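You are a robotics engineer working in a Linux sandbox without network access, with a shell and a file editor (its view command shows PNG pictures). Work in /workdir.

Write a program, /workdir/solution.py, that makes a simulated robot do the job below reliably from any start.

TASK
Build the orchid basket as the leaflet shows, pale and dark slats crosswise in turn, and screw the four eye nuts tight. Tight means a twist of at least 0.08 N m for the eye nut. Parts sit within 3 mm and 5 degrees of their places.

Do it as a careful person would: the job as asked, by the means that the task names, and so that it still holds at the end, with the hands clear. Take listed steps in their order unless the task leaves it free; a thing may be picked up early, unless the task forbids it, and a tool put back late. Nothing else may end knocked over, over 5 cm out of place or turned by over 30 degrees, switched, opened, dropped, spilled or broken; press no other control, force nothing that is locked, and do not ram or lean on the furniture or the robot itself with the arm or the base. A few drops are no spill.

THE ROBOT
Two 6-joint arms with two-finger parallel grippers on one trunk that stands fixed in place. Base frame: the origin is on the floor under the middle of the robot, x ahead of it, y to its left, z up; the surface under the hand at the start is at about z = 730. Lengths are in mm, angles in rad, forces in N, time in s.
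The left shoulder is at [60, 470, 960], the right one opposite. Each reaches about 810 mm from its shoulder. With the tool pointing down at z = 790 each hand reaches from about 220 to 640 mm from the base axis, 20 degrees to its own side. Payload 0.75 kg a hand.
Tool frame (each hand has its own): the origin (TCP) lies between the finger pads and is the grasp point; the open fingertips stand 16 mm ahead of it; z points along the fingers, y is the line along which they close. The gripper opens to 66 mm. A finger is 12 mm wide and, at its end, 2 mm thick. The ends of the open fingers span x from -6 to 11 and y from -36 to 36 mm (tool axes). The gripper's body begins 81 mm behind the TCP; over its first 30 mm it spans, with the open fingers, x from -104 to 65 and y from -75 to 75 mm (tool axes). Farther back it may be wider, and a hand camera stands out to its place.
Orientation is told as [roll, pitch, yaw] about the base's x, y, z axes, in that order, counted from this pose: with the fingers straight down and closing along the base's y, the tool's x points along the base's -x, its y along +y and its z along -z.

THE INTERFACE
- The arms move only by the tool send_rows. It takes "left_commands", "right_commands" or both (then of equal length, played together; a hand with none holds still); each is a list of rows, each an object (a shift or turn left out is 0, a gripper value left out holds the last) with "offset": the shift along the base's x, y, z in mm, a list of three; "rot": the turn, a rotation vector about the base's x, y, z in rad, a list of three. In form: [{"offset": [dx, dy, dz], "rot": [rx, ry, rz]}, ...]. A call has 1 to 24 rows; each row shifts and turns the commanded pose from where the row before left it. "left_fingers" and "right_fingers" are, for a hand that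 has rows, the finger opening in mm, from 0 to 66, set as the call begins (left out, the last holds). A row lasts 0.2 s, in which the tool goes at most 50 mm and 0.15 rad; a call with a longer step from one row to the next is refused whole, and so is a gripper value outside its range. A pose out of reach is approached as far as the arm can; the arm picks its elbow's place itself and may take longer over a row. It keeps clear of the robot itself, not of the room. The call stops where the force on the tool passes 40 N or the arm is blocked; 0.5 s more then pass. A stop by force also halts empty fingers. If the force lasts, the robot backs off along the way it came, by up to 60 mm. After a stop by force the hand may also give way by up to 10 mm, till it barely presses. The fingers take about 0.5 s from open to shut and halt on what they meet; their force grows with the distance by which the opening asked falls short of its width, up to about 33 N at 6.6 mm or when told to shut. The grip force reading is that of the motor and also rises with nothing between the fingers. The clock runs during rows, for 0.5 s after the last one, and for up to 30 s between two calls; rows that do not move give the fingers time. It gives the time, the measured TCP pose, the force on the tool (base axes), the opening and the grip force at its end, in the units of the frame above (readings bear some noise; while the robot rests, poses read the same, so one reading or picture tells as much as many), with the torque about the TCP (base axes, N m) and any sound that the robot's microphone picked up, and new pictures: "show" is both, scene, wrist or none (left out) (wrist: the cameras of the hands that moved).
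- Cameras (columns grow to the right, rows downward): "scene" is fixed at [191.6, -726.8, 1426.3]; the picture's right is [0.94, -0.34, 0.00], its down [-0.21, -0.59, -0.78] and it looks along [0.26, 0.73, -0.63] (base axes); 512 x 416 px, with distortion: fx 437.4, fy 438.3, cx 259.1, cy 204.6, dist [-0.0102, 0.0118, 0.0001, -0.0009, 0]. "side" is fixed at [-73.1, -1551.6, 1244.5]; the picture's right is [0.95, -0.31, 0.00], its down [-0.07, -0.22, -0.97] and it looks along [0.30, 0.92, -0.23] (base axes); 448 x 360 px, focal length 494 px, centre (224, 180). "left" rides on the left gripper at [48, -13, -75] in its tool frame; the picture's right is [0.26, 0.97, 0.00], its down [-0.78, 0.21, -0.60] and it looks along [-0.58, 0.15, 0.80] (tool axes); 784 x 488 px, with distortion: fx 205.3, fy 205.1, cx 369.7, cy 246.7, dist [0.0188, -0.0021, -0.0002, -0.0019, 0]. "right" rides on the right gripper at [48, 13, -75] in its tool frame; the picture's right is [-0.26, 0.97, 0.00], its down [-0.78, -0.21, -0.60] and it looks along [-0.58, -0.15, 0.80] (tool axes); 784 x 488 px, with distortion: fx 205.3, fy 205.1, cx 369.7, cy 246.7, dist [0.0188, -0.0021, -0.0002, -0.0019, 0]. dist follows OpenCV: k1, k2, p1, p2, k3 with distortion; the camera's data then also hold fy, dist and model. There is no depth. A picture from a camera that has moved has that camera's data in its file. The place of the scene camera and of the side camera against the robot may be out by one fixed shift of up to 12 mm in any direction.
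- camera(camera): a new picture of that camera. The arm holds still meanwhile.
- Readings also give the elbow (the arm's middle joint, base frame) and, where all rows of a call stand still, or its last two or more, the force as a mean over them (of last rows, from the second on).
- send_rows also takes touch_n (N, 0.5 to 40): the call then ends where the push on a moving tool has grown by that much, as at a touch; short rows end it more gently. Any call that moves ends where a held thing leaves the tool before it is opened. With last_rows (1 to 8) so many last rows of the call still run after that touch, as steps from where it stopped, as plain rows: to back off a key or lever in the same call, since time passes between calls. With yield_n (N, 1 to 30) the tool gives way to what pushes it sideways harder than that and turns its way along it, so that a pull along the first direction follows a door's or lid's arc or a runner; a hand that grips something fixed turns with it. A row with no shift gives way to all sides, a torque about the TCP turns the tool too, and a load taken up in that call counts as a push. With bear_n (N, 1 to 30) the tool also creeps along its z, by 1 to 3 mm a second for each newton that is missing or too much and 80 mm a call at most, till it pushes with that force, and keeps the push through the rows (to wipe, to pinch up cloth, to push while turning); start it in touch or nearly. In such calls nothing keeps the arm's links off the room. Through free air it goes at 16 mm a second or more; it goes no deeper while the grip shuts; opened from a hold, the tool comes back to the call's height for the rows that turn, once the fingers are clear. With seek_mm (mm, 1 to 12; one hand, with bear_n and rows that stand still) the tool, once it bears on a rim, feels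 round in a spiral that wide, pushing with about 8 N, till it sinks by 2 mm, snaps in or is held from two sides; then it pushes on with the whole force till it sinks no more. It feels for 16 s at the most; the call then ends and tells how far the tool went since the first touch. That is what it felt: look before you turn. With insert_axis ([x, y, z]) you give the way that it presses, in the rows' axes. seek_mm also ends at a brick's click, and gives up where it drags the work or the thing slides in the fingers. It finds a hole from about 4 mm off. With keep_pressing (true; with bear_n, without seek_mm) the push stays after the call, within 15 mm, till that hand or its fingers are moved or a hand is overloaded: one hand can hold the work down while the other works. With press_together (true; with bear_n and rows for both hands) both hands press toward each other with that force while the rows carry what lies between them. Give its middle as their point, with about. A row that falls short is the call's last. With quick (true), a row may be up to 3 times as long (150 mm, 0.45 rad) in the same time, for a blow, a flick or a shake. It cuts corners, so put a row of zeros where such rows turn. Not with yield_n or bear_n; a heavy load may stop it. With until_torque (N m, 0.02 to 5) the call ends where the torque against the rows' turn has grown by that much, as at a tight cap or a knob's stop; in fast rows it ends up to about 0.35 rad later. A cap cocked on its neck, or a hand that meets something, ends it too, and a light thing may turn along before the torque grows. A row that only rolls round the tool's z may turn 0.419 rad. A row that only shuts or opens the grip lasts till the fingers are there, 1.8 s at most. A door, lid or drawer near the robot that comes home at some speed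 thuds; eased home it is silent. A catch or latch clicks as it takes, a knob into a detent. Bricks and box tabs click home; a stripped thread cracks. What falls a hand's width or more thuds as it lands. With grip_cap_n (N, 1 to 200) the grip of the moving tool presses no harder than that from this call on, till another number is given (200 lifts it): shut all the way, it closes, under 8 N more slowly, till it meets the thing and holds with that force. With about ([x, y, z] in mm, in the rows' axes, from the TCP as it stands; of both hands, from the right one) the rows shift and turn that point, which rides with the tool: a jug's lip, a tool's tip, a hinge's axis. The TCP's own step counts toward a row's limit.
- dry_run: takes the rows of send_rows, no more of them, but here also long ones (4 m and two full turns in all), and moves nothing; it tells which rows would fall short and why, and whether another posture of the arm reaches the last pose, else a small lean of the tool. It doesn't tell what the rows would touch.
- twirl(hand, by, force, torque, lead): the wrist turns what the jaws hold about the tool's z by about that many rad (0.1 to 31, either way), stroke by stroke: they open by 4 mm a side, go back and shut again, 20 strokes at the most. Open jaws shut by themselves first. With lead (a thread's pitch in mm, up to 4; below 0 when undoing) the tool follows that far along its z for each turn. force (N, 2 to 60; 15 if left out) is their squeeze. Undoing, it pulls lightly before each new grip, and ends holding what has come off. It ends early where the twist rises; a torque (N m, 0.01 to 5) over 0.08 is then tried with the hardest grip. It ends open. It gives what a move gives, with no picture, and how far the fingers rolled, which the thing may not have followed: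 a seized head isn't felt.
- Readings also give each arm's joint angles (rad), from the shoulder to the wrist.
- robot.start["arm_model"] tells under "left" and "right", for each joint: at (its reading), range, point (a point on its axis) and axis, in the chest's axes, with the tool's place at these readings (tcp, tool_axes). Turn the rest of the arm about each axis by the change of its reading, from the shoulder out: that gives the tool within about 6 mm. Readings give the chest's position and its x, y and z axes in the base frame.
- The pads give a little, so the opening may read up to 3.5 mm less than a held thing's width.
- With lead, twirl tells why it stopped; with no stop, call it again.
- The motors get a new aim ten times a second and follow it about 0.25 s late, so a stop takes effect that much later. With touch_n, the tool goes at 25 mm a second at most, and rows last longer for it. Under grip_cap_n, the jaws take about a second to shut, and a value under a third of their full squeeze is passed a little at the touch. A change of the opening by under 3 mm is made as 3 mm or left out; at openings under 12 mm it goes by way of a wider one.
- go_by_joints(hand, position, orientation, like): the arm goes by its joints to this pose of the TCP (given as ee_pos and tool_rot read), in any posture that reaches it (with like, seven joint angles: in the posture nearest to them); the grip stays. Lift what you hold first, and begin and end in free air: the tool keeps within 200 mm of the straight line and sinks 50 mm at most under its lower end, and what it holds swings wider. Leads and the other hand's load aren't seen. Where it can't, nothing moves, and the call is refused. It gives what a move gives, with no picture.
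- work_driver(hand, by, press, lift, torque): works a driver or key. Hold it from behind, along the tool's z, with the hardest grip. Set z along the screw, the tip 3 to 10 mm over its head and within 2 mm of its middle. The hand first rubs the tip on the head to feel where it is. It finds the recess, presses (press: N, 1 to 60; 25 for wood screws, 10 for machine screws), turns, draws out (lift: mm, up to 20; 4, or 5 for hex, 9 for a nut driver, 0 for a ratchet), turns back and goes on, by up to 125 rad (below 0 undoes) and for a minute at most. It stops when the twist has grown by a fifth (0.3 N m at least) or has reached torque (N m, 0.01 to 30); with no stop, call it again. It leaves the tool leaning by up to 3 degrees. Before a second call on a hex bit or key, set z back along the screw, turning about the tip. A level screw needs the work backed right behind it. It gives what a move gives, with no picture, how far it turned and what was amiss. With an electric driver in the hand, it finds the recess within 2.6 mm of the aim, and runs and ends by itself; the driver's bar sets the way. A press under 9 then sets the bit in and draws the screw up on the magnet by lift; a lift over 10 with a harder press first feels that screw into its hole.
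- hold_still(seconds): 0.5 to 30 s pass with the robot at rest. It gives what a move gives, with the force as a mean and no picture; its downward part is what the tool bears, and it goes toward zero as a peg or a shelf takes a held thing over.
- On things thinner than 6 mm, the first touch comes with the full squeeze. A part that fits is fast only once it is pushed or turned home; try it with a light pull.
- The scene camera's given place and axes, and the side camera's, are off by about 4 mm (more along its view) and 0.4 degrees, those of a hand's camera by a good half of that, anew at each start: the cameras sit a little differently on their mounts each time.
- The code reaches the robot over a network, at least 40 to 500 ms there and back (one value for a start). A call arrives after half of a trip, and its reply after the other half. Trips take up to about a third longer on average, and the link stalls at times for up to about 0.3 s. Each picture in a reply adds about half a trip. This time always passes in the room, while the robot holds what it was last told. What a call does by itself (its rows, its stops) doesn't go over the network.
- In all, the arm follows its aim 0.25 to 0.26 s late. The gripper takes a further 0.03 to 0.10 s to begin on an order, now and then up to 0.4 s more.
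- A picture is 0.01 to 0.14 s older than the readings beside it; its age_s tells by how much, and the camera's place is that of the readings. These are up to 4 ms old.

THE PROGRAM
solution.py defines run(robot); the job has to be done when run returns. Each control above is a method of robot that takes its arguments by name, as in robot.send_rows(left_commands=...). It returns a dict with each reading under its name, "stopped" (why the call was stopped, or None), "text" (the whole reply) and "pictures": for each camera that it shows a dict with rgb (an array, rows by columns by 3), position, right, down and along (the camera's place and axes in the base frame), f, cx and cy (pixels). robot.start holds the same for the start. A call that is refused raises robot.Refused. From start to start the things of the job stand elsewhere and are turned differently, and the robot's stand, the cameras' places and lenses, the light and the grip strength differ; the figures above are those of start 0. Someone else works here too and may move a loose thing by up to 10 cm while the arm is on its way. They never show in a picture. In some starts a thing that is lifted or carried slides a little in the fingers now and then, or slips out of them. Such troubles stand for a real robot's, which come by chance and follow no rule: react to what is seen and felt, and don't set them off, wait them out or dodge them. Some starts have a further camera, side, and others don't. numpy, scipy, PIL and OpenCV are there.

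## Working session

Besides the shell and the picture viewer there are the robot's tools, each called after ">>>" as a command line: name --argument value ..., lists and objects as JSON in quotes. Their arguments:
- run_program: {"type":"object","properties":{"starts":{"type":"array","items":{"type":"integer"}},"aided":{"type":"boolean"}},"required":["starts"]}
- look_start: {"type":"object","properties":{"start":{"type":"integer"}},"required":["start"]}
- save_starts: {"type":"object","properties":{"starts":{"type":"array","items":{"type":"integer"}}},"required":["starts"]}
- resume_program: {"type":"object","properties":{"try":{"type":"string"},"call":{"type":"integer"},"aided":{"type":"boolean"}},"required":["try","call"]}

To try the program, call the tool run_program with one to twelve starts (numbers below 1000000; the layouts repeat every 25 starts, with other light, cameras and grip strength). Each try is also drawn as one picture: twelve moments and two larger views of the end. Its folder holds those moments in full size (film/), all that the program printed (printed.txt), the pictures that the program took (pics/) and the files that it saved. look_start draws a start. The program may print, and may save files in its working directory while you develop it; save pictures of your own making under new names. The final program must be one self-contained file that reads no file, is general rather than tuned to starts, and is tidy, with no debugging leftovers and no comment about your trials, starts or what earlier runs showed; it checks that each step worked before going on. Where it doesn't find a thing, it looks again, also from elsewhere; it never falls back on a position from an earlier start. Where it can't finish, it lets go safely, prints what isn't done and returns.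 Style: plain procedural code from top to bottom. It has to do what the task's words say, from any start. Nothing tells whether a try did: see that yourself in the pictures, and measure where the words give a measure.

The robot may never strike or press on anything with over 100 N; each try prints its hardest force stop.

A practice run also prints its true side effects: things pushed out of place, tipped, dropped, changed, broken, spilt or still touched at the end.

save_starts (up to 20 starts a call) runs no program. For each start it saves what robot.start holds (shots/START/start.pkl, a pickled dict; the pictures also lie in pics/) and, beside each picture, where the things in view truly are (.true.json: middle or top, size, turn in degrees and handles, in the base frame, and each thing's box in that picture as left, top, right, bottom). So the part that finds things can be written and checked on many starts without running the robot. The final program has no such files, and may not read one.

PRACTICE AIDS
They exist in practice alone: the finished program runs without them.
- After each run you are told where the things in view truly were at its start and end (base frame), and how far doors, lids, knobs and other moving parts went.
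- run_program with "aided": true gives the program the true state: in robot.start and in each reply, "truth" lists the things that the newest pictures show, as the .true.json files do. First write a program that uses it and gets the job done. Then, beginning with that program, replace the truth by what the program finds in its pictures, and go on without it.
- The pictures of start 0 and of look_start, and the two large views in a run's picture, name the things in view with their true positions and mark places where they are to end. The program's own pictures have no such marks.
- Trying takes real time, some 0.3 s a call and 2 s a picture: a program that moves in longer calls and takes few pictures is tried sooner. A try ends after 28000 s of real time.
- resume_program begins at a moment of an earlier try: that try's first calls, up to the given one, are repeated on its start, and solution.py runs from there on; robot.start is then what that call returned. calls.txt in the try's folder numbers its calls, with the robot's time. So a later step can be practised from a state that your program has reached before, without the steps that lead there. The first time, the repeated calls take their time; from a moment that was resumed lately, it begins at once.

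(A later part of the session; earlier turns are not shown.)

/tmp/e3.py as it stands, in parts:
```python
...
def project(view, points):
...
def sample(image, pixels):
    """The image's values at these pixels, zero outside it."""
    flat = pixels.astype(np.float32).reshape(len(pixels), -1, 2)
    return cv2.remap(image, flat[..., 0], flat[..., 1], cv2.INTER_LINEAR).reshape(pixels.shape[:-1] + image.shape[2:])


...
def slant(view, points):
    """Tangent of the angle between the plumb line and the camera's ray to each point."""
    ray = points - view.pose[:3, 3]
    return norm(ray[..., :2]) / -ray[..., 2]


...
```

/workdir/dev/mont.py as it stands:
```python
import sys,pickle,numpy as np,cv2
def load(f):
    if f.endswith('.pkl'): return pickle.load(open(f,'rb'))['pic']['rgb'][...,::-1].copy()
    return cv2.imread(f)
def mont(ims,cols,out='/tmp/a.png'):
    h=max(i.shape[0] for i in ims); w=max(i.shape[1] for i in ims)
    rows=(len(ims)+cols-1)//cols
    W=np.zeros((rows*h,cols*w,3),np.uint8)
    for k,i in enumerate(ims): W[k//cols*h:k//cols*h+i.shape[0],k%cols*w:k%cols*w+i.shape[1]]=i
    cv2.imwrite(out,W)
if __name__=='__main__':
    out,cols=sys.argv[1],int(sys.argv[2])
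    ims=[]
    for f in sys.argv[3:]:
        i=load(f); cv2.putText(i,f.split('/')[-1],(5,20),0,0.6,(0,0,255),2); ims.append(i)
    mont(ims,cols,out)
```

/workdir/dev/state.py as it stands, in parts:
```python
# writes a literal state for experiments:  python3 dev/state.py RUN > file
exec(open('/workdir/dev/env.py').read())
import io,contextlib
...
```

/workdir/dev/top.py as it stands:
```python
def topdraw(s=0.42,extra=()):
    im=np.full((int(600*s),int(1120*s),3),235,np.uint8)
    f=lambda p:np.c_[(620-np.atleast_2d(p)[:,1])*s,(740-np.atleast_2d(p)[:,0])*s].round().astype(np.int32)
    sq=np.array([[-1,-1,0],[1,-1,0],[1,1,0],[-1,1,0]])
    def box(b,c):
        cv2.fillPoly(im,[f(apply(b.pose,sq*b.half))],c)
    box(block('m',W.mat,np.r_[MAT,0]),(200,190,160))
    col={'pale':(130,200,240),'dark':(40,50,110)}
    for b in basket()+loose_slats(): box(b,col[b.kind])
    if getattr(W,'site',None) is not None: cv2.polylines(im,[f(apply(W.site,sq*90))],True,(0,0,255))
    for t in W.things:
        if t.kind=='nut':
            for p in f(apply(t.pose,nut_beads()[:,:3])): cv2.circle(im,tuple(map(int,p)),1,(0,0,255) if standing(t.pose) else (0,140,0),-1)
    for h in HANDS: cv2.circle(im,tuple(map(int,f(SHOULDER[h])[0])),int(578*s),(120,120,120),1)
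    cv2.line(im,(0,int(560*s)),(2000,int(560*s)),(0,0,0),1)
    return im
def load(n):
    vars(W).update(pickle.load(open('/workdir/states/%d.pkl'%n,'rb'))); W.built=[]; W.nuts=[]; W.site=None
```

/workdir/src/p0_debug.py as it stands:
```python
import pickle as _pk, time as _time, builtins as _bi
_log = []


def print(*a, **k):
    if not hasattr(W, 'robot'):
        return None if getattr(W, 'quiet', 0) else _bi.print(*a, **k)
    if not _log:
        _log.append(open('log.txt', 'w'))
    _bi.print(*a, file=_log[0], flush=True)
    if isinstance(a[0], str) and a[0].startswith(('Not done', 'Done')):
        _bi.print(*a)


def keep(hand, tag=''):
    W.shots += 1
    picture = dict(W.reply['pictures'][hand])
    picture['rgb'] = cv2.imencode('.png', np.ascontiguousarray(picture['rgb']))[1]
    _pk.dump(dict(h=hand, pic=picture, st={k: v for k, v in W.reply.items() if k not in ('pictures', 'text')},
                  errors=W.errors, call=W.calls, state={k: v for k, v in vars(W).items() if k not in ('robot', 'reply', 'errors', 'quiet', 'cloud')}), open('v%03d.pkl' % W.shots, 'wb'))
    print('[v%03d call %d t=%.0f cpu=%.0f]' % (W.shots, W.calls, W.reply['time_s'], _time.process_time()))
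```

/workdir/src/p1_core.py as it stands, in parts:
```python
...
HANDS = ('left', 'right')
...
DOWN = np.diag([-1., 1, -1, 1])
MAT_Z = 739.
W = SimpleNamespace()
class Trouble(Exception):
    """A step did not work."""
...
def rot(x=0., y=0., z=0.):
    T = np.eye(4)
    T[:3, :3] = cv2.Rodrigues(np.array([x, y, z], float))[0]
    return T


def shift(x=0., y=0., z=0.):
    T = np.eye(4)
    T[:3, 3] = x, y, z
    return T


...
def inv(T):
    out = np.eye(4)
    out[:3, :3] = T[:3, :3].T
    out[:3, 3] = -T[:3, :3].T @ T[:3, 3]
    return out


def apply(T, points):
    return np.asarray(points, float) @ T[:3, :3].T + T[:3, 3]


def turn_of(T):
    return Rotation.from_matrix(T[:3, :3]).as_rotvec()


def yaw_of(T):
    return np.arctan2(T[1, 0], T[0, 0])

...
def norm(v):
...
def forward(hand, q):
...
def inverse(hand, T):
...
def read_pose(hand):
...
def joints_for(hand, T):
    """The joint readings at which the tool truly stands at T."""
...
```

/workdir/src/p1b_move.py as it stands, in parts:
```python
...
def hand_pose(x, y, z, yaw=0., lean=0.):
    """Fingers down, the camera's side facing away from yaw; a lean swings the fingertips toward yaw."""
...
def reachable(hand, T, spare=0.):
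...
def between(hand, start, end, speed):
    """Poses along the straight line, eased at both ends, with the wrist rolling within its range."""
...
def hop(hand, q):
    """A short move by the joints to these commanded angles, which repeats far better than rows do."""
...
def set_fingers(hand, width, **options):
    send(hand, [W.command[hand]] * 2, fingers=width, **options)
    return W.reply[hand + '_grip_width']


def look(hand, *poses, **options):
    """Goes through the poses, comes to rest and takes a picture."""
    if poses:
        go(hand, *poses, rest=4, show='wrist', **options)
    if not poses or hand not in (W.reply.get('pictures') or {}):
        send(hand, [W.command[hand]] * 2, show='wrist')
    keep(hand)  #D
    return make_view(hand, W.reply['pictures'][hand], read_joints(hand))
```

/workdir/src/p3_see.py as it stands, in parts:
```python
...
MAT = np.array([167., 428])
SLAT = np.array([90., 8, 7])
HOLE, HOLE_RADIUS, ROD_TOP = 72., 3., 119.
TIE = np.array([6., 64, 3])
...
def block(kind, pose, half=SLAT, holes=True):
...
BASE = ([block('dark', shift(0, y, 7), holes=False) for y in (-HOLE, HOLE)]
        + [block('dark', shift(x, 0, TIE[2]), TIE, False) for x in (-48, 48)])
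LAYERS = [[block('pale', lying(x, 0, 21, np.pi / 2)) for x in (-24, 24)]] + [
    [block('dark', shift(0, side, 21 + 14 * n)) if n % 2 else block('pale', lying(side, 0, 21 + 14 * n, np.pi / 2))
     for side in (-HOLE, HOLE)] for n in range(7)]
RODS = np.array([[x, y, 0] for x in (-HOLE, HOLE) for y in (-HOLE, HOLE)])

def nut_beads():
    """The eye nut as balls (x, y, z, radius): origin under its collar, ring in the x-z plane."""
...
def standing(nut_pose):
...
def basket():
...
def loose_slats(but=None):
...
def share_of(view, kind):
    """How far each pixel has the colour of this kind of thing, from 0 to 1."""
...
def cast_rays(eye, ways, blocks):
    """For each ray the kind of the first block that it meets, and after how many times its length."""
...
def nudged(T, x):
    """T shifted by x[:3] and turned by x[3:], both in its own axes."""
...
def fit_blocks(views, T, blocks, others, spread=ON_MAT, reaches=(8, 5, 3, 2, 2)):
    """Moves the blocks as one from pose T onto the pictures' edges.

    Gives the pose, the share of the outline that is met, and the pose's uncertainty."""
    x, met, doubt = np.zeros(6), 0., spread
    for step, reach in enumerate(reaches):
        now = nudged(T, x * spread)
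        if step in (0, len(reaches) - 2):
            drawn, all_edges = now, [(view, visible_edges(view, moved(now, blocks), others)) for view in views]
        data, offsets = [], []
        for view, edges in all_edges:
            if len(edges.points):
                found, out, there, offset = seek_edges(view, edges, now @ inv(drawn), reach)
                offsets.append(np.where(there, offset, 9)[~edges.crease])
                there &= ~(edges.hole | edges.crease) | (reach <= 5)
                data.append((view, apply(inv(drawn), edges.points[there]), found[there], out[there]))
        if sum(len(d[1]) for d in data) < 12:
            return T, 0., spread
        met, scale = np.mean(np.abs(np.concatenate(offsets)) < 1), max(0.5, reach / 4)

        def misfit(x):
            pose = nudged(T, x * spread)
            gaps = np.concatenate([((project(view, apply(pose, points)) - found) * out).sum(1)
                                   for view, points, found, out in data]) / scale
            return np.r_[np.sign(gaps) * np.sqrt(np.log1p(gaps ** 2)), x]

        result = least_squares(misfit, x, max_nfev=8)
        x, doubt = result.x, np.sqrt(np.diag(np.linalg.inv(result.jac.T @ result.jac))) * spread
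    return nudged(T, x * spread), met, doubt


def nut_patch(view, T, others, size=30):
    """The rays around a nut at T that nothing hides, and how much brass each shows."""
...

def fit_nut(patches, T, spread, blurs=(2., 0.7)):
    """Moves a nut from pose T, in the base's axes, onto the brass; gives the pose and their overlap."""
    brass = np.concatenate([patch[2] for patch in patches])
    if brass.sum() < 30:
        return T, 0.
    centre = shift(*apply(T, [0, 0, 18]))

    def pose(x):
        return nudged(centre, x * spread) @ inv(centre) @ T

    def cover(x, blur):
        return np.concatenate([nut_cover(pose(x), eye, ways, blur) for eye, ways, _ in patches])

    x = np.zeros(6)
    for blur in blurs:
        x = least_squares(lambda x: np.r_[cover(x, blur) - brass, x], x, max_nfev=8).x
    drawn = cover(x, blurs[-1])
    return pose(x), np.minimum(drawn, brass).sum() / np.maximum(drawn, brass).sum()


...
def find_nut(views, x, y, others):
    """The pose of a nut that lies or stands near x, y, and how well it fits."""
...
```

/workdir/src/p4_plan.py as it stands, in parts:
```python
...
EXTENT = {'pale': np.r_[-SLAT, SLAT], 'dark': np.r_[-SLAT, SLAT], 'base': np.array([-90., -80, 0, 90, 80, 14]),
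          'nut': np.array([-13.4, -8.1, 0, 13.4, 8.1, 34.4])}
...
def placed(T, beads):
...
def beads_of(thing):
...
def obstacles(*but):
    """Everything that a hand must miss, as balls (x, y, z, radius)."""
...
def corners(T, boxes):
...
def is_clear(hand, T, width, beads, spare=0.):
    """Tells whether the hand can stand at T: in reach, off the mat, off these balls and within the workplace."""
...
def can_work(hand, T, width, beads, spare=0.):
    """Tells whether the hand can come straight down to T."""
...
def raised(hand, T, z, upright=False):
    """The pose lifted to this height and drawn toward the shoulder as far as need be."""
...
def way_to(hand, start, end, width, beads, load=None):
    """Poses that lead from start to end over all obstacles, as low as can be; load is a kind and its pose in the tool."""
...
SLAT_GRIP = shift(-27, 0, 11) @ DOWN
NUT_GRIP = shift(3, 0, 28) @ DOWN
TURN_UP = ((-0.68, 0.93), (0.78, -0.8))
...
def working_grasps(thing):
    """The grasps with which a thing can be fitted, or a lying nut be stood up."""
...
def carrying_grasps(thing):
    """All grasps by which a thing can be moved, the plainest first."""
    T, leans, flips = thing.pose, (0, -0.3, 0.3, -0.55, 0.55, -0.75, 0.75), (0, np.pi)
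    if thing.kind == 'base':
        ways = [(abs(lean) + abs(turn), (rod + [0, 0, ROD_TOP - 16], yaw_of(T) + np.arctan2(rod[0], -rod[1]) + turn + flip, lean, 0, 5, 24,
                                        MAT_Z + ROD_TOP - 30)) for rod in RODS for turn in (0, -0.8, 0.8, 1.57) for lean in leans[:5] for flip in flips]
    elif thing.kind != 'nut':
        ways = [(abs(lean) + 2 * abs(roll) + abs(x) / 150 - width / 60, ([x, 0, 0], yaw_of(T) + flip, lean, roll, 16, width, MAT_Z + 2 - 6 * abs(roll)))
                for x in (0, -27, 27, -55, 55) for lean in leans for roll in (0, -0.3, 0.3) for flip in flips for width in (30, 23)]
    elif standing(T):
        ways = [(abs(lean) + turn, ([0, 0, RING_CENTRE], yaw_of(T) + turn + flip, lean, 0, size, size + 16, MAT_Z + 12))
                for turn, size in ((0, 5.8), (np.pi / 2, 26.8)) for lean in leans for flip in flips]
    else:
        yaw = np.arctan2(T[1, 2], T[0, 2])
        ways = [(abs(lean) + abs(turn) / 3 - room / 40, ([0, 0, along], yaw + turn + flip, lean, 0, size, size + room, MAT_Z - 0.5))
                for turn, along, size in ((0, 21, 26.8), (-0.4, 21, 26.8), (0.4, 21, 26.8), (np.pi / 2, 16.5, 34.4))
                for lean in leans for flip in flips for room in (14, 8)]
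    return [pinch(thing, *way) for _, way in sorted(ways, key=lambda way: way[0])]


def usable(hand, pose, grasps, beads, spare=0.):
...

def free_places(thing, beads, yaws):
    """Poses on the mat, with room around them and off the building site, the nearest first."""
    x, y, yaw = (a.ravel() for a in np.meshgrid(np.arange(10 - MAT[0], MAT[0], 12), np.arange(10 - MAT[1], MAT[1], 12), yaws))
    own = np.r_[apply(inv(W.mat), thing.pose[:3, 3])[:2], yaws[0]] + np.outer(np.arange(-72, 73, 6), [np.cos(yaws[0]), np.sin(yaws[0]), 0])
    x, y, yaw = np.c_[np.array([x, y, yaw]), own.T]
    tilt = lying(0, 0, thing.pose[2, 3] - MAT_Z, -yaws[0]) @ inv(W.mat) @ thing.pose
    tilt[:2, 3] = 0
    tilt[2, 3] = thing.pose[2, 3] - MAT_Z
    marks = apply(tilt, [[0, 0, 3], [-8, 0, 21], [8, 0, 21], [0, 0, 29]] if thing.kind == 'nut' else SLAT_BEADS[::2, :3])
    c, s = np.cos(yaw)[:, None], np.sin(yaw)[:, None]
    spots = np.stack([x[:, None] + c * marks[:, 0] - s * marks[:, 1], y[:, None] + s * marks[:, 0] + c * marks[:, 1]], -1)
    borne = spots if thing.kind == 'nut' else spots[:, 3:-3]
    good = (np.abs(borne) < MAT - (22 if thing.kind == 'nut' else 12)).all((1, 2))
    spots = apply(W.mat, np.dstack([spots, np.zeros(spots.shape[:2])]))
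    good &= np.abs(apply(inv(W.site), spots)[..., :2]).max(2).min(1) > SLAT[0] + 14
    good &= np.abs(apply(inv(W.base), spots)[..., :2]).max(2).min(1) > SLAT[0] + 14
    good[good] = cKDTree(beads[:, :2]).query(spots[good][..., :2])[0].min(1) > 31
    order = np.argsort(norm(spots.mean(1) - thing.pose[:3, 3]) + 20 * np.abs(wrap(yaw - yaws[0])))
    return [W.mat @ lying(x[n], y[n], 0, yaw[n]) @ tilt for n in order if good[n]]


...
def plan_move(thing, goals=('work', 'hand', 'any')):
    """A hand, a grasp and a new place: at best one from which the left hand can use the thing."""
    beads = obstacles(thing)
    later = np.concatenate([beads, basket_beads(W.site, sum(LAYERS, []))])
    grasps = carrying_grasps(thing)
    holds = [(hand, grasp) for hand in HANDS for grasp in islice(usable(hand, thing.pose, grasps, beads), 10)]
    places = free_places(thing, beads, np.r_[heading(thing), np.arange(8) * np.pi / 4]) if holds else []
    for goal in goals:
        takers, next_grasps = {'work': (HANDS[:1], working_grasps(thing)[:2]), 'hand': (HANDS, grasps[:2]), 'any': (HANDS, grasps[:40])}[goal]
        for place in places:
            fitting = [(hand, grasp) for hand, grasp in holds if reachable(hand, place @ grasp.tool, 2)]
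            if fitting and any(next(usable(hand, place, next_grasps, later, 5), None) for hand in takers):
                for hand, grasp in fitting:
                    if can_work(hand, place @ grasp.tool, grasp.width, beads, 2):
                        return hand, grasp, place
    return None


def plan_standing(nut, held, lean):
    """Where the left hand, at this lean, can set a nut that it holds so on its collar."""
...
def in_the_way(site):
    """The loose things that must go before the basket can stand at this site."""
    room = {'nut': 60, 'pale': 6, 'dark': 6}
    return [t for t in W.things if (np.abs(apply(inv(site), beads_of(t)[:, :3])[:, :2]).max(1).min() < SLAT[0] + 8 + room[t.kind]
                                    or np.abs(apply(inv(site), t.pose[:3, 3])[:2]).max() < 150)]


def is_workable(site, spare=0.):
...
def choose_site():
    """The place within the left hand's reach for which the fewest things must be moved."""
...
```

View /tmp/a.png

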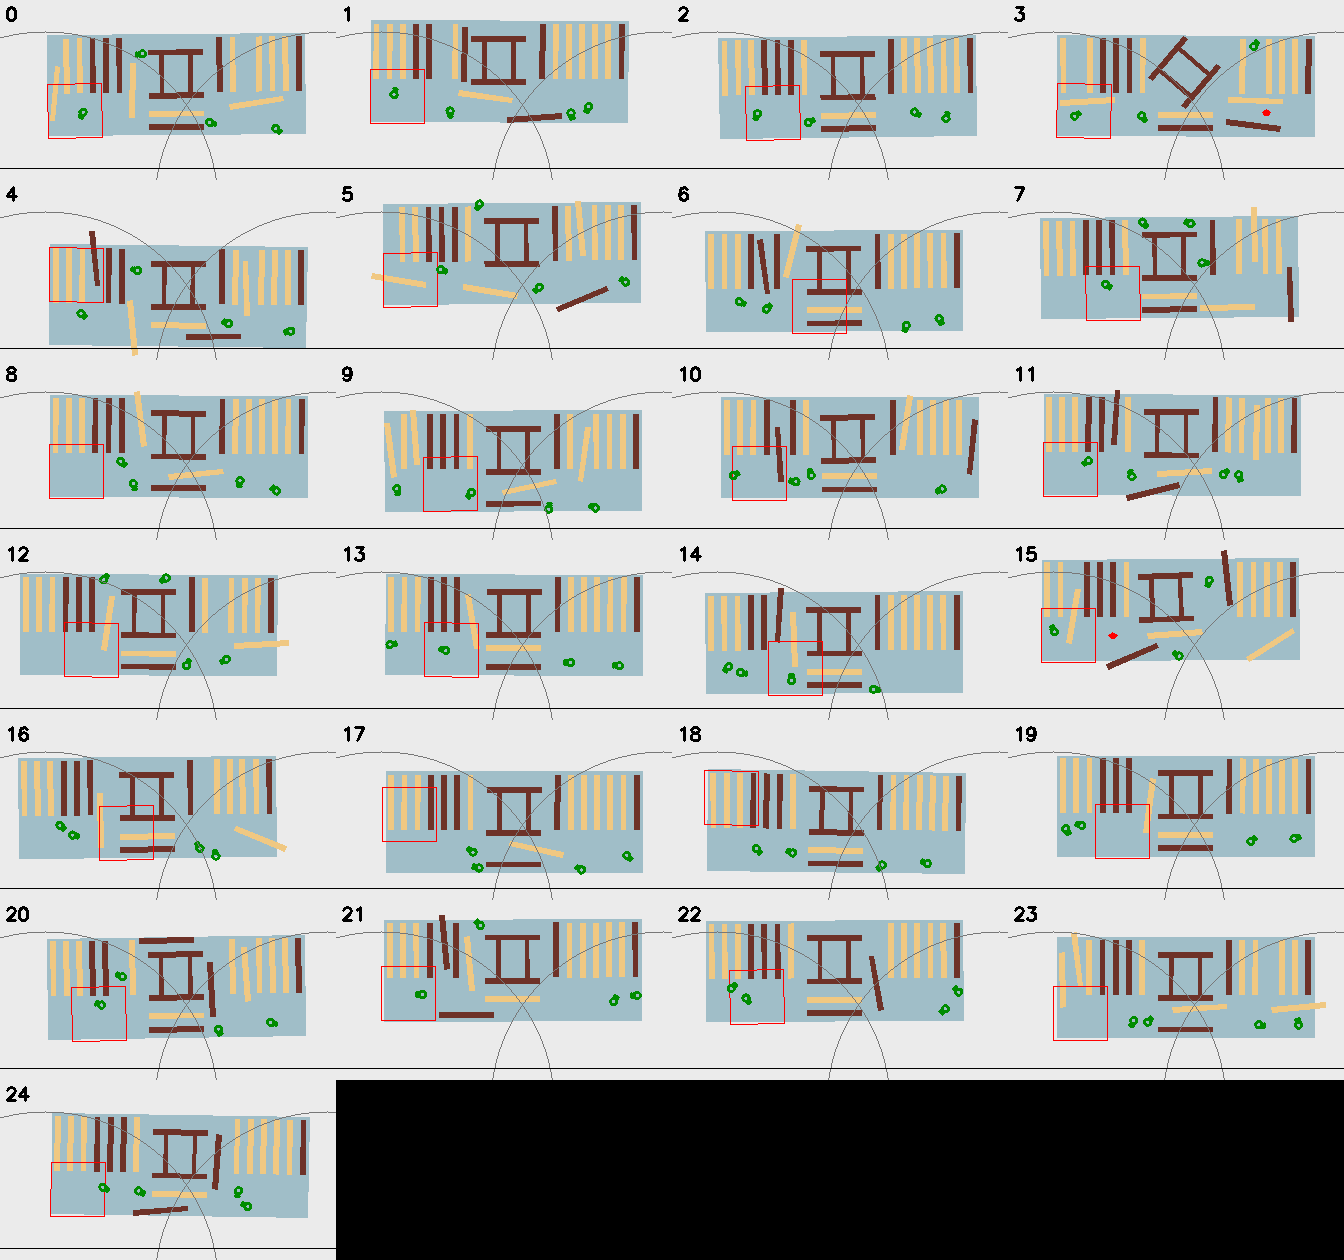

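```bash
cd /workdir && python3 - <<'EOF'
import re
p='src/p3_see.py'; s=open(p).read()
s=s.replace("HOLE, HOLE_RADIUS, ROD_TOP = 72., 3., 119.","HOLE, HOLE_RADIUS, PIN_TOP, ROD_TOP = 72., 3., 22., 119.")
s=s.replace("""    Gives the pose, the share of the outline that is met, and the pose's uncertainty.\"\"\"
    x, met, doubt = np.zeros(6), 0., spread
""","""    Gives the pose and the shares of the outline and of the holes' rims that are met.\"\"\"
    x = np.zeros(6)
""")
s=s.replace("data, offsets = [], []","data, hits, holes = [], [], []")
s=s.replace("""                offsets.append(np.where(there, offset, 9)[~edges.crease])
""","""                hits += list((there & (np.abs(offset) < 1))[~edges.crease])
                holes += list((there & (np.abs(offset) < 1.3))[edges.hole])
""")
s=s.replace("""            return T, 0., spread
        met, scale = np.mean(np.abs(np.concatenate(offsets)) < 1), max(0.5, reach / 4)
""","""            return T, 0., 0.
        scale = max(0.5, reach / 4)
""")
s=s.replace("""        result = least_squares(misfit, x, max_nfev=8)
        x, doubt = result.x, np.sqrt(np.diag(np.linalg.inv(result.jac.T @ result.jac))) * spread
    return nudged(T, x * spread), met, doubt
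""","""        x = least_squares(misfit, x, max_nfev=8).x
    return nudged(T, x * spread), np.mean(hits), np.mean(holes or 0)
""")
s=s.replace('''def fit_nut(patches, T, spread, blurs=(2., 0.7)):
    """Moves a nut from pose T, in the base's axes, onto the brass; gives the pose and their overlap."""''','''def fit_nut(patches, T, spread, blurs=(2., 0.7), axes=np.eye(4)):
    """Moves a nut from pose T onto the brass, as far as it is free along these axes; gives the pose and their overlap."""''')
s=s.replace("""    centre = shift(*apply(T, [0, 0, 18]))
""","""    centre = axes.copy()
    centre[:3, 3] = apply(T, [0, 0, 18])
""")
s=s.replace("RODS = np.array(","SEATS = sum(LAYERS, [])\nRODS = np.array(")
open(p,'w').write(s)
p='src/p4_plan.py'; s=open(p).read()
s=s.replace("NUT_GRIP = shift(3, 0, 28) @ DOWN","NUT_GRIP = shift(z=28) @ DOWN")
s=s.replace("sum(LAYERS, [])","SEATS")
s=s.replace("for lean in leans[:5] for flip","for lean in leans[:3] for flip")
open(p,'w').write(s)
p='src/p1b_move.py'; s=open(p).read()
s=s.replace("""    keep(hand)  #D
""","""    if W.held and W.held.hand == hand:
        W.held.thing.pose = tool(hand) @ W.held.grip
    keep(hand)  #D
""")
open(p,'w').write(s)
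EOF
cat > src/p5_act.py <<'EOF'


# ---------------------------------------------------------------- picking and placing

HOVER = shift(z=50)
PARKED = (270, 440, 980, 0.0, 0.0)
IN_HAND = {'pale': np.array([3, 0.7, 3, 0.004, 0.05, 0.006]), 'dark': np.array([3, 0.7, 3, 0.004, 0.05, 0.006]),
           'base': np.array([5, 5, 5, 0.05, 0.05, 0.05]), 'nut': np.array([2, 0.7, 2, 0.03, 0.15, 0.1])}
NEAR_MAT = np.array([20, 20, 0.5, 0.004, 0.004, 0.2])


def mirrored(hand, x, y, z, yaw, lean):
    side = 1 if hand == 'left' else -1
    return hand_pose(x, side * y, z, side * yaw, lean)


def route(hand, end):
    """A clear way from where the hand is."""
    held, width = W.held, W.reply[hand + '_grip_width'] + 3
    beads = obstacles(held.thing) if held else obstacles()
    way = way_to(hand, tool(hand), end, width, beads, held and (held.thing.kind, held.grip))
    if not way:
        print('no way', tool(hand), end)  #D
        raise Trouble('there is no clear way')
    return way


def park(hand):
    here, end = tool(hand), mirrored(hand, *PARKED)
    if norm(here[:3, 3] - end[:3, 3]) > 25:
        go(hand, *(way_to(hand, here, end, 40, obstacles()) or [raised(hand, here, 940), end]))


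def scenery(but):
    """The blocks that may hide this thing."""
    return loose_slats(but) + (basket() if but.kind != 'base' else [])


def shape_of(thing):
    return BASE + W.built if thing.kind == 'base' else [block(thing.kind, shift())]


def sight(view, thing):
    """Corrects the pose of a thing that rests on the mat."""
    if thing.kind == 'nut':
        T, met = find_nut([view], *apply(thing.pose, [0, 0, 18])[:2], scenery(thing))
    else:
        T, met, _ = fit_blocks([view], thing.pose, shape_of(thing), scenery(thing), NEAR_MAT)
    print('sight', thing.kind, T[:3, 3], rel(T, thing.pose), round(met, 2))  #D
    if met < 0.55:
        raise Trouble('a part is not where it was')
    thing.pose = T


def sight_basket(view):
    base = SimpleNamespace(kind='base', pose=W.base)
    sight(view, base)
    W.base = base.pose


def check_surroundings(view, T):
    """Makes sure that nothing unknown lies on the mat near T."""
    points = T[:3, 3] * [1, 1, 0] + np.moveaxis(np.mgrid[-120:121:2, -120:121:2, :1][..., 0], 0, -1) + [0, 0, MAT_Z + 7]
    pixels, eye = project(view, points), view.pose[:3, 3]
    strange = ((sample(sum(share_of(view, kind) for kind in ('pale', 'dark', 'nut')), pixels) > 0.7)
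               & (sample(view.free, pixels) > 0.99) & (slant(view, points) < 1.4)
               & (np.abs(apply(inv(W.mat), points))[..., :2] < MAT - 18).all(-1))
    nuts = [t.pose for t in W.things if t.kind == 'nut'] + [W.base @ shift(*RODS[n][:2], ROD_TOP - 7) for n in W.nuts]
    known = (basket() + loose_slats() + [block('nut', pose @ shift(z=17), np.array([14, 14, 18.])) for pose in nuts]
             + [block('rod', W.base @ shift(*rod[:2], ROD_TOP / 2), np.array([1, 1, ROD_TOP / 2])) for rod in RODS])
    strange[strange] = cast_rays(eye, points[strange] - eye, [block(b.kind, b.pose, b.half + 5) for b in known])[0] == 'none'
    area = 4 * cv2.erode(strange.astype(np.uint8), np.ones((2, 2), np.uint8)).sum()
    print('strange', area)  #D
    if area > 120:
        raise Trouble('something has been moved')


def is_holding():
    return W.held.grasp.size - 4.5 < W.reply[W.held.hand + '_grip_width'] < W.held.grasp.size + 2.5


def check_held(view):
    """Finds how the thing now sits in the fingers."""
    held, thing = W.held, W.held.thing
    if not is_holding():
        raise Trouble('a part has slipped out')
    here = tool(held.hand)
    T, spread, others = here @ held.first, IN_HAND[thing.kind], scenery(thing)
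    if thing.kind == 'nut':
        T, met = fit_nut([nut_patch(view, T, [])], T, spread, axes=here)
    elif thing.kind == 'base':
        T, met, _ = fit_blocks([view], T, shape_of(thing), others, spread, (12, 8, 5, 3, 2, 2))
    else:
        fits = []
        for guess in [here @ held.grip] + [T @ shift(x, 0, z) for z in (0, -4) for x in (0, -4, 4, -8, 8, -12, 12)]:
            fits.append(fit_blocks([view], guess, shape_of(thing), others, spread))
            if min(fits[-1][1:]) > 0.7:
                break
        T, met, _ = max(fits, key=lambda fit: fit[1] + fit[2])
        print('  fits', np.array([f[1:] for f in fits]).ravel())  #D
    print('held', thing.kind, rel(inv(here) @ T, held.first), round(met, 2), F(held.hand))  #D
    if met < 0.45:
        raise Trouble('a part sits askew in the fingers')
    thing.pose, held.grip = T, inv(here) @ T


def pick(hand, thing, grasp):
    print('== pick', hand, thing.kind, thing.pose[:3, 3], 'lean', grasp.lean, grasp.tool[:3, 3])  #D
    park(HANDS[hand == 'left'])
    view = look(hand, *route(hand, HOVER @ thing.pose @ grasp.tool), fingers=grasp.width)
    before = thing.pose
    sight(view, thing)
    if thing.kind == 'nut':
        thing.pose = min((thing.pose, thing.pose @ rot(z=np.pi)), key=lambda T: norm(turn_of(inv(before) @ T)))
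    elif thing.kind == 'base':
        W.base = thing.pose
    T = thing.pose @ grasp.tool
    check_surroundings(view, T)
    if norm(turn_of(inv(before) @ thing.pose)) > 0.5 or not can_work(hand, T, grasp.width, obstacles(thing), -2):
        raise Trouble('a part lies otherwise than it did')
    settle(hand, shift(z=18) @ T, 0.5 if grasp.size < 10 else 1)
    step_to(hand, T)
    reached = tool(hand)
    set_fingers(hand, 0)
    grip = inv(reached) @ thing.pose
    point = apply(inv(grasp.tool), [0, 0, 0]) * 0
    grip = shift(y=(inv(grasp.tool)[1, 3] - grip[1, 3])) @ grip
    W.held = SimpleNamespace(hand=hand, thing=thing, grasp=grasp, grip=grip, first=grip, origin=thing.pose)
    print('closed', rel(reached, T), rel(tool(hand), T), F(hand))  #D
    if not is_holding():
        raise Trouble('the fingers have missed a part')
    go(hand, HOVER @ T, speed=25)


def release(width):
    """Opens the fingers and lifts them clear; gives the view from there."""
    hand, thing, W.held = W.held.hand, W.held.thing, None
    T = tool(hand)
    set_fingers(hand, width)
    return look(hand, HOVER @ T, speed=25)


def put(place):
    """Sets the held thing down at this pose."""
    held, hand, thing = W.held, W.held.hand, W.held.thing
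    print('== put', place[:3, 3], round(yaw_of(place), 2))  #D
    view = look(hand, *route(hand, HOVER @ place @ held.grasp.tool), speed=20 if thing.kind == 'base' else 35)
    if thing.kind == 'base':
        W.base = thing.pose
    check_held(view)
    check_surroundings(view, place)
    set_down(place @ held.grasp.tool)
    thing.pose = place
    if thing.kind == 'base':
        W.base = place
    sight(release(held.grasp.width), thing)
    if thing.kind == 'base':
        W.base = thing.pose


def set_down(T):
    """Lowers the held thing, with the hand over T, till it is on the mat."""
    held = W.held
    pose = T @ held.grip
    if held.thing.kind == 'nut':
        beads = placed(pose, nut_beads())
        lowest = (beads[:, 2] - beads[:, 3]).min()
    else:
        heights = corners(pose, EXTENT[held.thing.kind][None])[:, 2]
        lowest = np.sort(heights)[:4].mean()
    T = shift(z=MAT_Z - lowest) @ T
    settle(held.hand, shift(z=16) @ T, 1.5)
    step_to(held.hand, T)
    print('down', rel(tool(held.hand), T), F(held.hand))  #D


def move_thing(thing, plan):
    hand, grasp, place = plan
    pick(hand, thing, grasp)
    put(place)


def move_base():
    """Carries the base by one of its rods to the site."""
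    base = SimpleNamespace(kind='base', pose=W.base)
    beads = obstacles(base)
    places = sorted((W.site @ rot(z=n * np.pi / 2) for n in range(4)), key=lambda T: norm(turn_of(inv(W.base) @ T)))
    for grasp in usable('left', base.pose, carrying_grasps(base), beads, 2):
        for place in places:
            if can_work('left', place @ grasp.tool, grasp.width, beads, 4):
                return move_thing(base, ('left', grasp, place))
    raise Trouble('the base is out of reach')


# ---------------------------------------------------------------- fitting slats

def seat_for(grasp):
    """The next slat's seat in the base's frame, turned so that the left hand can best bring it there."""
    seat, beads = SEATS[len(W.built)].pose, obstacles()
    height = max(0, ROD_TOP + 31 - seat[2, 3])
    fitting = [T for T in (seat, seat @ rot(z=np.pi))
               if all(is_clear('left', shift(z=z) @ W.base @ T @ grasp.tool, grasp.width, beads, 3) for z in (height - 20, height + 20))
               and reachable('left', W.base @ T @ grasp.tool, 3)]
    return min(fitting, key=lambda T: abs(joints_for('left', W.base @ T @ grasp.tool)[5]), default=None)


def fit_slat(slat, grasp):
    """Threads the slat onto its pins or rods and lowers it into its seat."""
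    seat = seat_for(grasp)
    pick('left', slat, grasp)
    print('== slat', len(W.built))  #D
    held, holes = W.held, np.array([[-HOLE, 0, -SLAT[2]], [HOLE, 0, -SLAT[2]]])
    tips = (PIN_TOP if len(W.built) < 2 else ROD_TOP) + SLAT[2] - seat[2, 3]
    inward = shift(*-22 * seat[:2, 3] / norm(seat[:2, 3]))

    def over(height):
        return W.base @ shift(z=height) @ seat @ inv(held.grip)

    for attempt in range(5):
        above = W.base @ inward @ shift(z=tips + 24) @ seat @ grasp.tool
        view = look('left', *([over(tips + 24), above] if attempt else route('left', above)), speed=35)
        check_held(view)
        sight_basket(view)
        check_surroundings(view, W.base)
        settle('left', over(tips + 4), 0.4, apply(held.grip, holes))
        step_to('left', over(tips - 3))
        step_to('left', over(max(tips - 9, 0)))
        view = look('left')
        check_held(view)
        sight_basket(view)
        gaps = apply(inv(W.base @ seat) @ slat.pose, holes) - holes
        print('gaps', gaps[:, :2].ravel(), gaps[:, 2] - tips)  #D
        if gaps[:, 2].max() < max(tips - 4.5, 2.5) and np.abs(gaps[:, :2]).max() < 3:
            break
    else:
        go('left', over(tips + 24))
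        raise Trouble('a slat does not go on')
    beads = obstacles(slat)
    low = next((z for z in np.arange(1, tips - 9, 2) if is_clear('left', over(z), grasp.width, beads, 4)), None)
    if low is not None:
        go('left', over(low), speed=12)
        print('lowered', low, rel(tool('left'), over(low)), F('left'))  #D
    view = release(grasp.width)
    W.things = [t for t in W.things if t is not slat]
    W.built.append(SEATS[len(W.built)])
    check_seated(view)


def check_seated(view):
    seat = W.base @ W.built[-1].pose
    T, met, _ = fit_blocks([view], seat, [block(W.built[-1].kind, shift())], basket()[:-1] + loose_slats(),
                           np.array([2, 2, 4, 0.01, 0.04, 0.02]))
    gap = apply(inv(seat) @ T, [[-HOLE, 0, 0], [HOLE, 0, 0]]) - [[-HOLE, 0, 0], [HOLE, 0, 0]]
    print('seated', gap.ravel(), round(met, 2))  #D


# ---------------------------------------------------------------- fitting nuts

def stand_up(nut, grasp):
    """Takes a lying nut with the hand leaning one way and sets it on its collar with the hand leaning the other."""
    plan = plan_standing(nut, inv(grasp.tool), dict(TURN_UP)[grasp.lean])
    if not plan:
        raise Trouble('there is no room to stand a nut up')
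    T, stood = plan
    pick('left', nut, grasp)
    print('== stand', T[:3, 3], stood[:3, 3])  #D
    view = look('left', *route('left', HOVER @ T), speed=35)
    check_held(view)
    check_surroundings(view, stood)
    set_down(T)
    nut.pose = stood
    sight(release(44), nut)
    print('stands', standing(nut.pose))  #D
EOF
cat > src/p6_job.py <<'EOF'


# ---------------------------------------------------------------- the job

SURVEY = ((330, 420, 960, 0.0, 0.0), (490, 400, 930, 0.2, 0.25), (420, 330, 900, 1.3, -0.3), (400, 260, 970, -1.7, 0.1),
          (480, 170, 960, -0.3, 0.3), (400, 60, 960, -0.9, 0.15), (300, 110, 990, 0.1, -0.1))


def begin(robot):
    W.robot, W.reply = robot, robot.start
    W.calls = W.shots = 0  #D
    W.errors = {hand: np.zeros(15) for hand in HANDS}
    W.cast = {hand: (0, 0) for hand in HANDS}
    W.command = {hand: read_pose(hand) for hand in HANDS}
    W.lag = {hand: np.zeros(6) for hand in HANDS}
    W.trim = {hand: np.zeros(6) for hand in HANDS}
    W.built, W.nuts, W.things, W.held, W.site = [], [], [], None, None
    for hand in HANDS:
        hop(hand, inverse(hand, shift(z=10) @ read_pose(hand)))


def survey():
    views = []
    go('left', mirrored('left', *PARKED), fingers=66)
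    for hand in HANDS[::-1]:
        views += [look(hand, mirrored(hand, *place), fingers=66) for place in SURVEY[::-1]]
        go(hand, mirrored(hand, *PARKED))
    return views


def bring_or_use(things, use):
    """Uses one of these things if the left hand can take it as it lies, else moves one to where it can."""
    things = sorted(things, key=lambda t: (t.kind == 'nut' and not standing(t.pose), t.pose[1, 3]))
    for thing in things:
        grasps = list(usable('left', thing.pose, working_grasps(thing), obstacles(thing), 2))
        if grasps:
            return use(thing, min(grasps[:2], key=lambda grasp: abs(joints_for('left', thing.pose @ grasp.tool)[5])))
    for goals in (['work'], ['hand', 'any']):
        for thing in things[::-1]:
            plan = plan_move(thing, goals)
            if plan:
                return move_thing(thing, plan)
    raise Trouble('no part of the kind needed can be taken')


def clear_site():
    things = in_the_way(W.site)
    if not things:
        return move_base()
    for goals in (['work'], ['hand', 'any']):
        for thing in things:
            plan = plan_move(thing, goals)
            if plan:
                return move_thing(thing, plan)
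    raise Trouble('the site cannot be cleared')


def use_nut(nut, grasp):
    if standing(nut.pose):
        screw_on(nut, grasp)
    else:
        stand_up(nut, grasp)


def next_step():
    if not W.built and not is_workable(W.base):
        clear_site()
    elif len(W.built) < len(SEATS):
        bring_or_use([t for t in W.things if t.kind == SEATS[len(W.built)].kind], fit_slat)
    else:
        bring_or_use([t for t in W.things if t.kind == 'nut'], use_nut)
EOF
cat >> src/p0_debug.py <<'EOF'


def F(h):
    return np.array(W.reply[h + '_force']), np.array(W.reply[h + '_torque']), W.reply[h + '_grip_width'], W.reply[h + '_finger_force']


def rel(A, B):
    D = inv(B) @ A
    return np.r_[D[:3, 3], turn_of(D) * 1000]
EOF
cat > dev/dry.py <<'EOF'
# planner alone, with ideal motions
exec(open('/workdir/dev/env.py').read()); exec(open('/workdir/dev/top.py').read())
import builtins
P=builtins.print; W.quiet=1
POSE={}
def tool(h): return POSE[h]
def go(h,*poses,**o):
    POSE[h]=poses[-1]
    if 'fingers' in o: W.reply[h+'_grip_width']=o['fingers']
def look(h,*poses,**o):
    if poses: go(h,*poses,**o)
    if W.held: W.held.thing.pose=tool(h)@W.held.grip
def settle(h,T,*a): POSE[h]=T
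def step_to(h,T): POSE[h]=T
def set_fingers(h,w): W.reply[h+'_grip_width']=w
def sight(*a): pass
check_surroundings=check_held=check_seated=sight
def is_holding(): W.reply[W.held.hand+'_grip_width']=W.held.grasp.size; return True
def F(h): return 0
def screw_on(nut,grasp):
    pick('left',nut,grasp); W.things=[t for t in W.things if t is not nut]; W.nuts.append(len(W.nuts)); W.held=None
_pick=pick
def pick(h,t,g):
    LOG.append(h[0].upper()+t.kind[0]+('%+.1f'%g.lean if g.lean else '')); _pick(h,t,g)
ims=[]
for n in map(int,sys.argv[1:]):
    load(n); W.held=None; W.reply={h+'_grip_width':66 for h in HANDS}; LOG=[]
    for h in HANDS: POSE[h]=mirrored(h,*PARKED)
    t0=time.time(); W.site=choose_site(); shown=0
    try:
        while len(W.nuts)<4 and len(LOG)<70:
            k=len(W.built); next_step()
            if len(W.built)>k: LOG[-1]+='*'
            if not shown and is_workable(W.base): shown=1; ims.append(topdraw(0.3)); cv2.putText(ims[-1],str(n),(5,20),0,0.6,(0,0,0),2)
    except Exception as e:
        import traceback
        P('FAIL',repr(e), '' if isinstance(e,Trouble) else traceback.format_exc()); ims.append(topdraw(0.3)); cv2.putText(ims[-1],str(n)+' fail',(5,20),0,0.6,(0,0,255),2)
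    P(n,len(LOG),'%.0fs'%(time.time()-t0),' '.join(LOG),flush=True)
cv2.imwrite('/tmp/a%s.png'%sys.argv[1],np.vstack([np.hstack((ims+[ims[0]*0]*5)[i:i+4]) for i in range(0,len(ims),4)]))
EOF
export OMP_NUM_THREADS=1 OPENBLAS_NUM_THREADS=1; timeout 550 python3 dev/dry.py 0 2 4 6 & timeout 550 python3 dev/dry.py 1 3 5 7; wait
```

```text
1 70 13s Lp Lp Ld Ln Ln Ln Ln Ln Ln Ln Ln Ln Ln Ln Ln Ln Ln Ln Ln Ln Ln Ln Ln Ln Ln Ln Ln Ln Ln Ln Ln Ln Ln Ln Ln Ln Ln Ln Ln Ln Ln Ln Ln Ln Ln Ln Ln Ln Ln Ln Ln Ln Ln Ln Ln Ln Ln Ln Ln Ln Ln Ln Ln Ln Ln Ln Ln Ln Ln Ln
0 70 20s Lp Ld Ln Ln Ln Ln Ln Ln Ln Ln Ln Ln Ln Ln Ln Ln Ln Ln Ln Ln Ln Ln Ln Ln Ln Ln Ln Ln Ln Ln Ln Ln Ln Ln Ln Ln Ln Ln Ln Ln Ln Ln Ln Ln Ln Ln Ln Ln Ln Ln Ln Ln Ln Ln Ln Ln Ln Ln Ln Ln Ln Ln Ln Ln Ln Ln Ln Ln Ln Ln
3 70 20s Lp Ld Ln Ln Ln Ln Ln Ln Ln Ln Ln Ln Ln Ln Ln Ln Ln Ln Ln Ln Ln Ln Ln Ln Ln Ln Ln Ln Ln Ln Ln Ln Ln Ln Ln Ln Ln Ln Ln Ln Ln Ln Ln Ln Ln Ln Ln Ln Ln Ln Ln Ln Ln Ln Ln Ln Ln Ln Ln Ln Ln Ln Ln Ln Ln Ln Ln Ln Ln Ln
2 70 20s Ld Ld Ln Ln Ln Ln Ln Ln Ln Ln Ln Ln Ln Ln Ln Ln Ln Ln Ln Ln Ln Ln Ln Ln Ln Ln Ln Ln Ln Ln Ln Ln Ln Ln Ln Ln Ln Ln Ln Ln Ln Ln Ln Ln Ln Ln Ln Ln Ln Ln Ln Ln Ln Ln Ln Ln Ln Ln Ln Ln Ln Ln Ln Ln Ln Ln Ln Ln Ln Ln
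5 70 21s Lp Lp Ln-0.3 Ln Ln Ln Ln Ln Ln Ln Ln Ln Ln Ln Ln Ln Ln Ln Ln Ln Ln Ln Ln Ln Ln Ln Ln Ln Ln Ln Ln Ln Ln Ln Ln Ln Ln Ln Ln Ln Ln Ln Ln Ln Ln Ln Ln Ln Ln Ln Ln Ln Ln Ln Ln Ln Ln Ln Ln Ln Ln Ln Ln Ln Ln Ln Ln Ln Ln Ln
7 70 13s Lp Ld Ld Ln Ln Ln Ln Ln Ln Ln Ln Ln Ln Ln Ln Ln Ln Ln Ln Ln Ln Ln Ln Ln Ln Ln Ln Ln Ln Ln Ln Ln Ln Ln Ln Ln Ln Ln Ln Ln Ln Ln Ln Ln Ln Ln Ln Ln Ln Ln Ln Ln Ln Ln Ln Ln Ln Ln Ln Ln Ln Ln Ln Ln Ln Ln Ln Ln Ln Ln
4 70 61s Ln Ln Ln Ln Ln Ln Ln Ln Ln Ln Ln Ln Ln Ln Ln Ln Ln Ln Ln Ln Ln Ln Ln Ln Ln Ln Ln Ln Ln Ln Ln Ln Ln Ln Ln Ln Ln Ln Ln Ln Ln Ln Ln Ln Ln Ln Ln Ln Ln Ln Ln Ln Ln Ln Ln Ln Ln Ln Ln Ln Ln Ln Ln Ln Ln Ln Ln Ln Ln Ln
FAIL Trouble('there is no clear way') 
6 11 1s Lp Ld Lb Lp* Lp* Lp* Lp* Ld* Ld* Lp* RpTraceback (most recent call last):
  File "/workdir/dev/dry.py", line 39, in <module>
    cv2.imwrite('/tmp/a%s.png'%sys.argv[1],np.vstack([np.hstack((ims+[ims[0]*0]*5)[i:i+4]) for i in range(0,len(ims),4)]))
                                           ~~~~~~~~~^^^^^^^^^^^^^^^^^^^^^^^^^^^^^^^^^^^^^^^^^^^^^^^^^^^^^^^^^^^^^^^^^^^^^
    return _nx.concatenate(arrs, 0, dtype=dtype, casting=casting)
           ~~~~~~~~~~~~~~~^^^^^^^^^^^^^^^^^^^^^^^^^^^^^^^^^^^^^^^
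ValueError: need at least one array to concatenate
```

```bash
cd /workdir && python3 - <<'EOF'
p='src/p4_plan.py'; s=open(p).read()
s=s.replace("""    good &= np.abs(apply(inv(W.site), spots)[..., :2]).max(2).min(1) > SLAT[0] + 14
    good &= np.abs(apply(inv(W.base), spots)[..., :2]).max(2).min(1) > SLAT[0] + 14
""","""    good &= (room_from(W.site, thing.kind, spots) > 8) & (room_from(W.base, thing.kind, spots) > 8)
""")
s=s.replace('''def free_places(thing, beads, yaws):''','''def room_from(site, kind, spots):
    """By how much a thing, given by spots along it, keeps off the room that the basket needs at this site."""
    spots = apply(inv(site), spots)[..., :2]
    return np.minimum(np.abs(spots).max(-1).min(-1) - SLAT[0] - (24 if kind == 'nut' else 14), np.abs(spots.mean(-2)).max(-1) - 145)


def free_places(thing, beads, yaws):''')
s=s.replace("""    room = {'nut': 60, 'pale': 6, 'dark': 6}
    return [t for t in W.things if (np.abs(apply(inv(site), beads_of(t)[:, :3])[:, :2]).max(1).min() < SLAT[0] + 8 + room[t.kind]
                                    or np.abs(apply(inv(site), t.pose[:3, 3])[:2]).max() < 150)]
""","""    return [t for t in W.things if room_from(site, t.kind, beads_of(t)[:, :3]) < 0]
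""")
open(p,'w').write(s)
p='dev/dry.py'; s=open(p).read()
s=s.replace("cv2.imwrite('/tmp/a%s","if ims: cv2.imwrite('/tmp/a%s")
s=s.replace("P('FAIL',repr(e),","P('FAIL',repr(e), WAY,")
s=s.replace("ims=[]\n","ims=[]; WAY=None\n_route=route\ndef route(h,e):\n    global WAY; WAY=(h,tool(h)[:3,3],joints_for(h,tool(h)),e[:3,3],joints_for(h,e)); return _route(h,e)\n")
open(p,'w').write(s)
EOF
export OMP_NUM_THREADS=1 OPENBLAS_NUM_THREADS=1; timeout 550 python3 dev/dry.py 0 2 4 6 8 10 & timeout 550 python3 dev/dry.py 1 3 5 7 9 11; wait
```

```text
FAIL Trouble('the site cannot be cleared') ('left', array([429.09, 427.48, 804.5 ]), array([-0.1 ,  0.35,  2.02, -0.04,  0.75,  0.14]), array([442.71, 257.91, 804.5 ]), array([-0.49,  0.51,  1.74, -0.04,  0.88, -1.29])) 
1 2 1s Lp Ln
FAIL Trouble('the site cannot be cleared') ('left', array([370.68, 343.61, 804.5 ]), array([-0.39,  0.27,  2.16, -0.03,  0.71,  0.  ]), array([319.78, 209.  , 804.5 ]), array([-0.79,  0.35,  2.03, -0.03,  0.76,  1.56])) 
0 1 2s Ln
FAIL Trouble('the site cannot be cleared') ('left', array([370.68, 343.61, 804.5 ]), array([-0.39,  0.27,  2.16, -0.03,  0.71,  0.  ]), array([319.78, 209.  , 804.5 ]), array([-0.79,  0.35,  2.03, -0.03,  0.76,  1.56])) 
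2 0 1s 
FAIL Trouble('the site cannot be cleared') ('left', array([352.49, 402.49, 804.5 ]), array([-0.23,  0.18,  2.3 ,  0.02,  0.67, -2.38]), array([538.45, 397.19, 804.5 ]), array([-0.15,  0.64,  1.48,  0.02,  1.03, -2.31])) 
3 1 2s Ln
FAIL Trouble('the site cannot be cleared') ('left', array([424.83, 259.37, 807.  ]), array([-0.52,  0.47,  1.79,  0.01,  0.89, -0.48]), array([288.12, 258.58, 807.  ]), array([-0.74,  0.21,  2.25,  0.01,  0.7 , -0.7 ])) 
4 2 2s Lp Ld
FAIL Trouble('the site cannot be cleared') ('left', array([439.26, 268.73, 804.67]), array([-0.6 ,  0.49,  1.81,  0.32,  0.81,  1.43]), array([436.  , 216.18, 804.67]), array([-0.47,  0.67,  1.45, -0.32,  1.18, -0.77])) 
5 1 1s Ln-0.3
FAIL Trouble('there is no clear way') ('right', array([ 270., -440.,  980.]), array([ 0.13, -0.46,  2.29,  0.01,  1.33,  0.14]), array([ 474.25, -107.74,  807.  ]), array([0.71, 0.86, 1.05, 0.01, 1.24, 0.71])) 
6 11 1s Lp Ld Lb Lp* Lp* Lp* Lp* Ld* Ld* Lp* Rp
FAIL Trouble('the site cannot be cleared') ('left', array([395.83, 299.2 , 804.5 ]), array([-0.44,  0.39,  1.96, -0.07,  0.8 , -1.37]), array([387.45, 475.42, 804.5 ]), array([ 0.03,  0.27,  2.16, -0.07,  0.72, -0.89])) 
7 2 2s Lp Ln
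FAIL Trouble('the site cannot be cleared') ('right', array([ 270., -440.,  980.]), array([ 0.13, -0.46,  2.29,  0.01,  1.33,  0.14]), array([ 474.25, -107.74,  807.  ]), array([0.71, 0.86, 1.05, 0.01, 1.24, 0.71])) 
8 0 1s 
FAIL Trouble('the site cannot be cleared') ('left', array([444.16, 439.98, 807.  ]), array([-0.08,  0.4 ,  1.94,  0.01,  0.82, -0.25]), array([284.09, 258.02, 807.  ]), array([-0.76,  0.22,  2.24,  0.01,  0.68, -0.02])) 
9 2 1s Lp Lp
FAIL Trouble('the site cannot be cleared') ('left', array([354.13, 420.55, 804.5 ]), array([-0.14,  0.2 ,  2.28, -0.05,  0.67, -2.25]), array([400.37, 199.  , 804.5 ]), array([-0.65,  0.52,  1.72, -0.05,  0.92, -0.63])) 
10 1 3s Ln
FAIL Trouble('the site cannot be cleared') ('left', array([403.31, 354.57, 804.5 ]), array([-0.32,  0.33,  2.06,  0.  ,  0.78, -2.92]), array([324.68,   5.01, 804.5 ]), array([-1.05,  0.8 ,  1.18,  0.  ,  1.19, -2.3 ])) 
11 1 2s Ln
```

```bash
cd /workdir && sed -i 's/spots\[:, 3:-3\]/spots[:, 4:-4]/; s/np.arange(-72, 73, 6)/np.arange(-80, 81, 4)/' src/p4_plan.py && cat > /tmp/t2.py <<'EOF'
exec(open('/workdir/dev/env.py').read()); exec(open('/workdir/dev/top.py').read())
load(6); W.held=None; W.base=choose_site(); h='right'
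a=mirrored(h,*PARKED); b=forward(h,np.array([0.71, 0.86, 1.05, 0.01, 1.24, 0.71])+W.errors[h][:6]); b[:3,3]=[474.25, -107.74,  807.]
r=raised(h,b,980); print(r[:3,3])
for T in between(h,a,r,14)+between(h,r,b,14): print(T[:3,3],joints_for(h,T),reachable(h,T,-2),is_clear(h,T,69,obstacles(),-2))
EOF
python3 /tmp/t2.py | grep -v "True True"
```

```text
[ 466.72 -114.32  980.  ]
[ 271.53 -437.46  980.  ] [ 0.15 -0.45  2.28  0.01  1.33  0.15] True False
[ 275.63 -430.68  980.  ] [ 0.17 -0.44  2.27  0.01  1.32  0.18] True False
[ 282.02 -420.1   980.  ] [ 0.21 -0.41  2.25  0.01  1.31  0.22] True False
[ 288.42 -409.51  980.  ] [ 0.25 -0.38  2.22  0.01  1.31  0.26] True False
[ 294.81 -398.92  980.  ] [ 0.29 -0.34  2.2   0.01  1.3   0.29] True False
```

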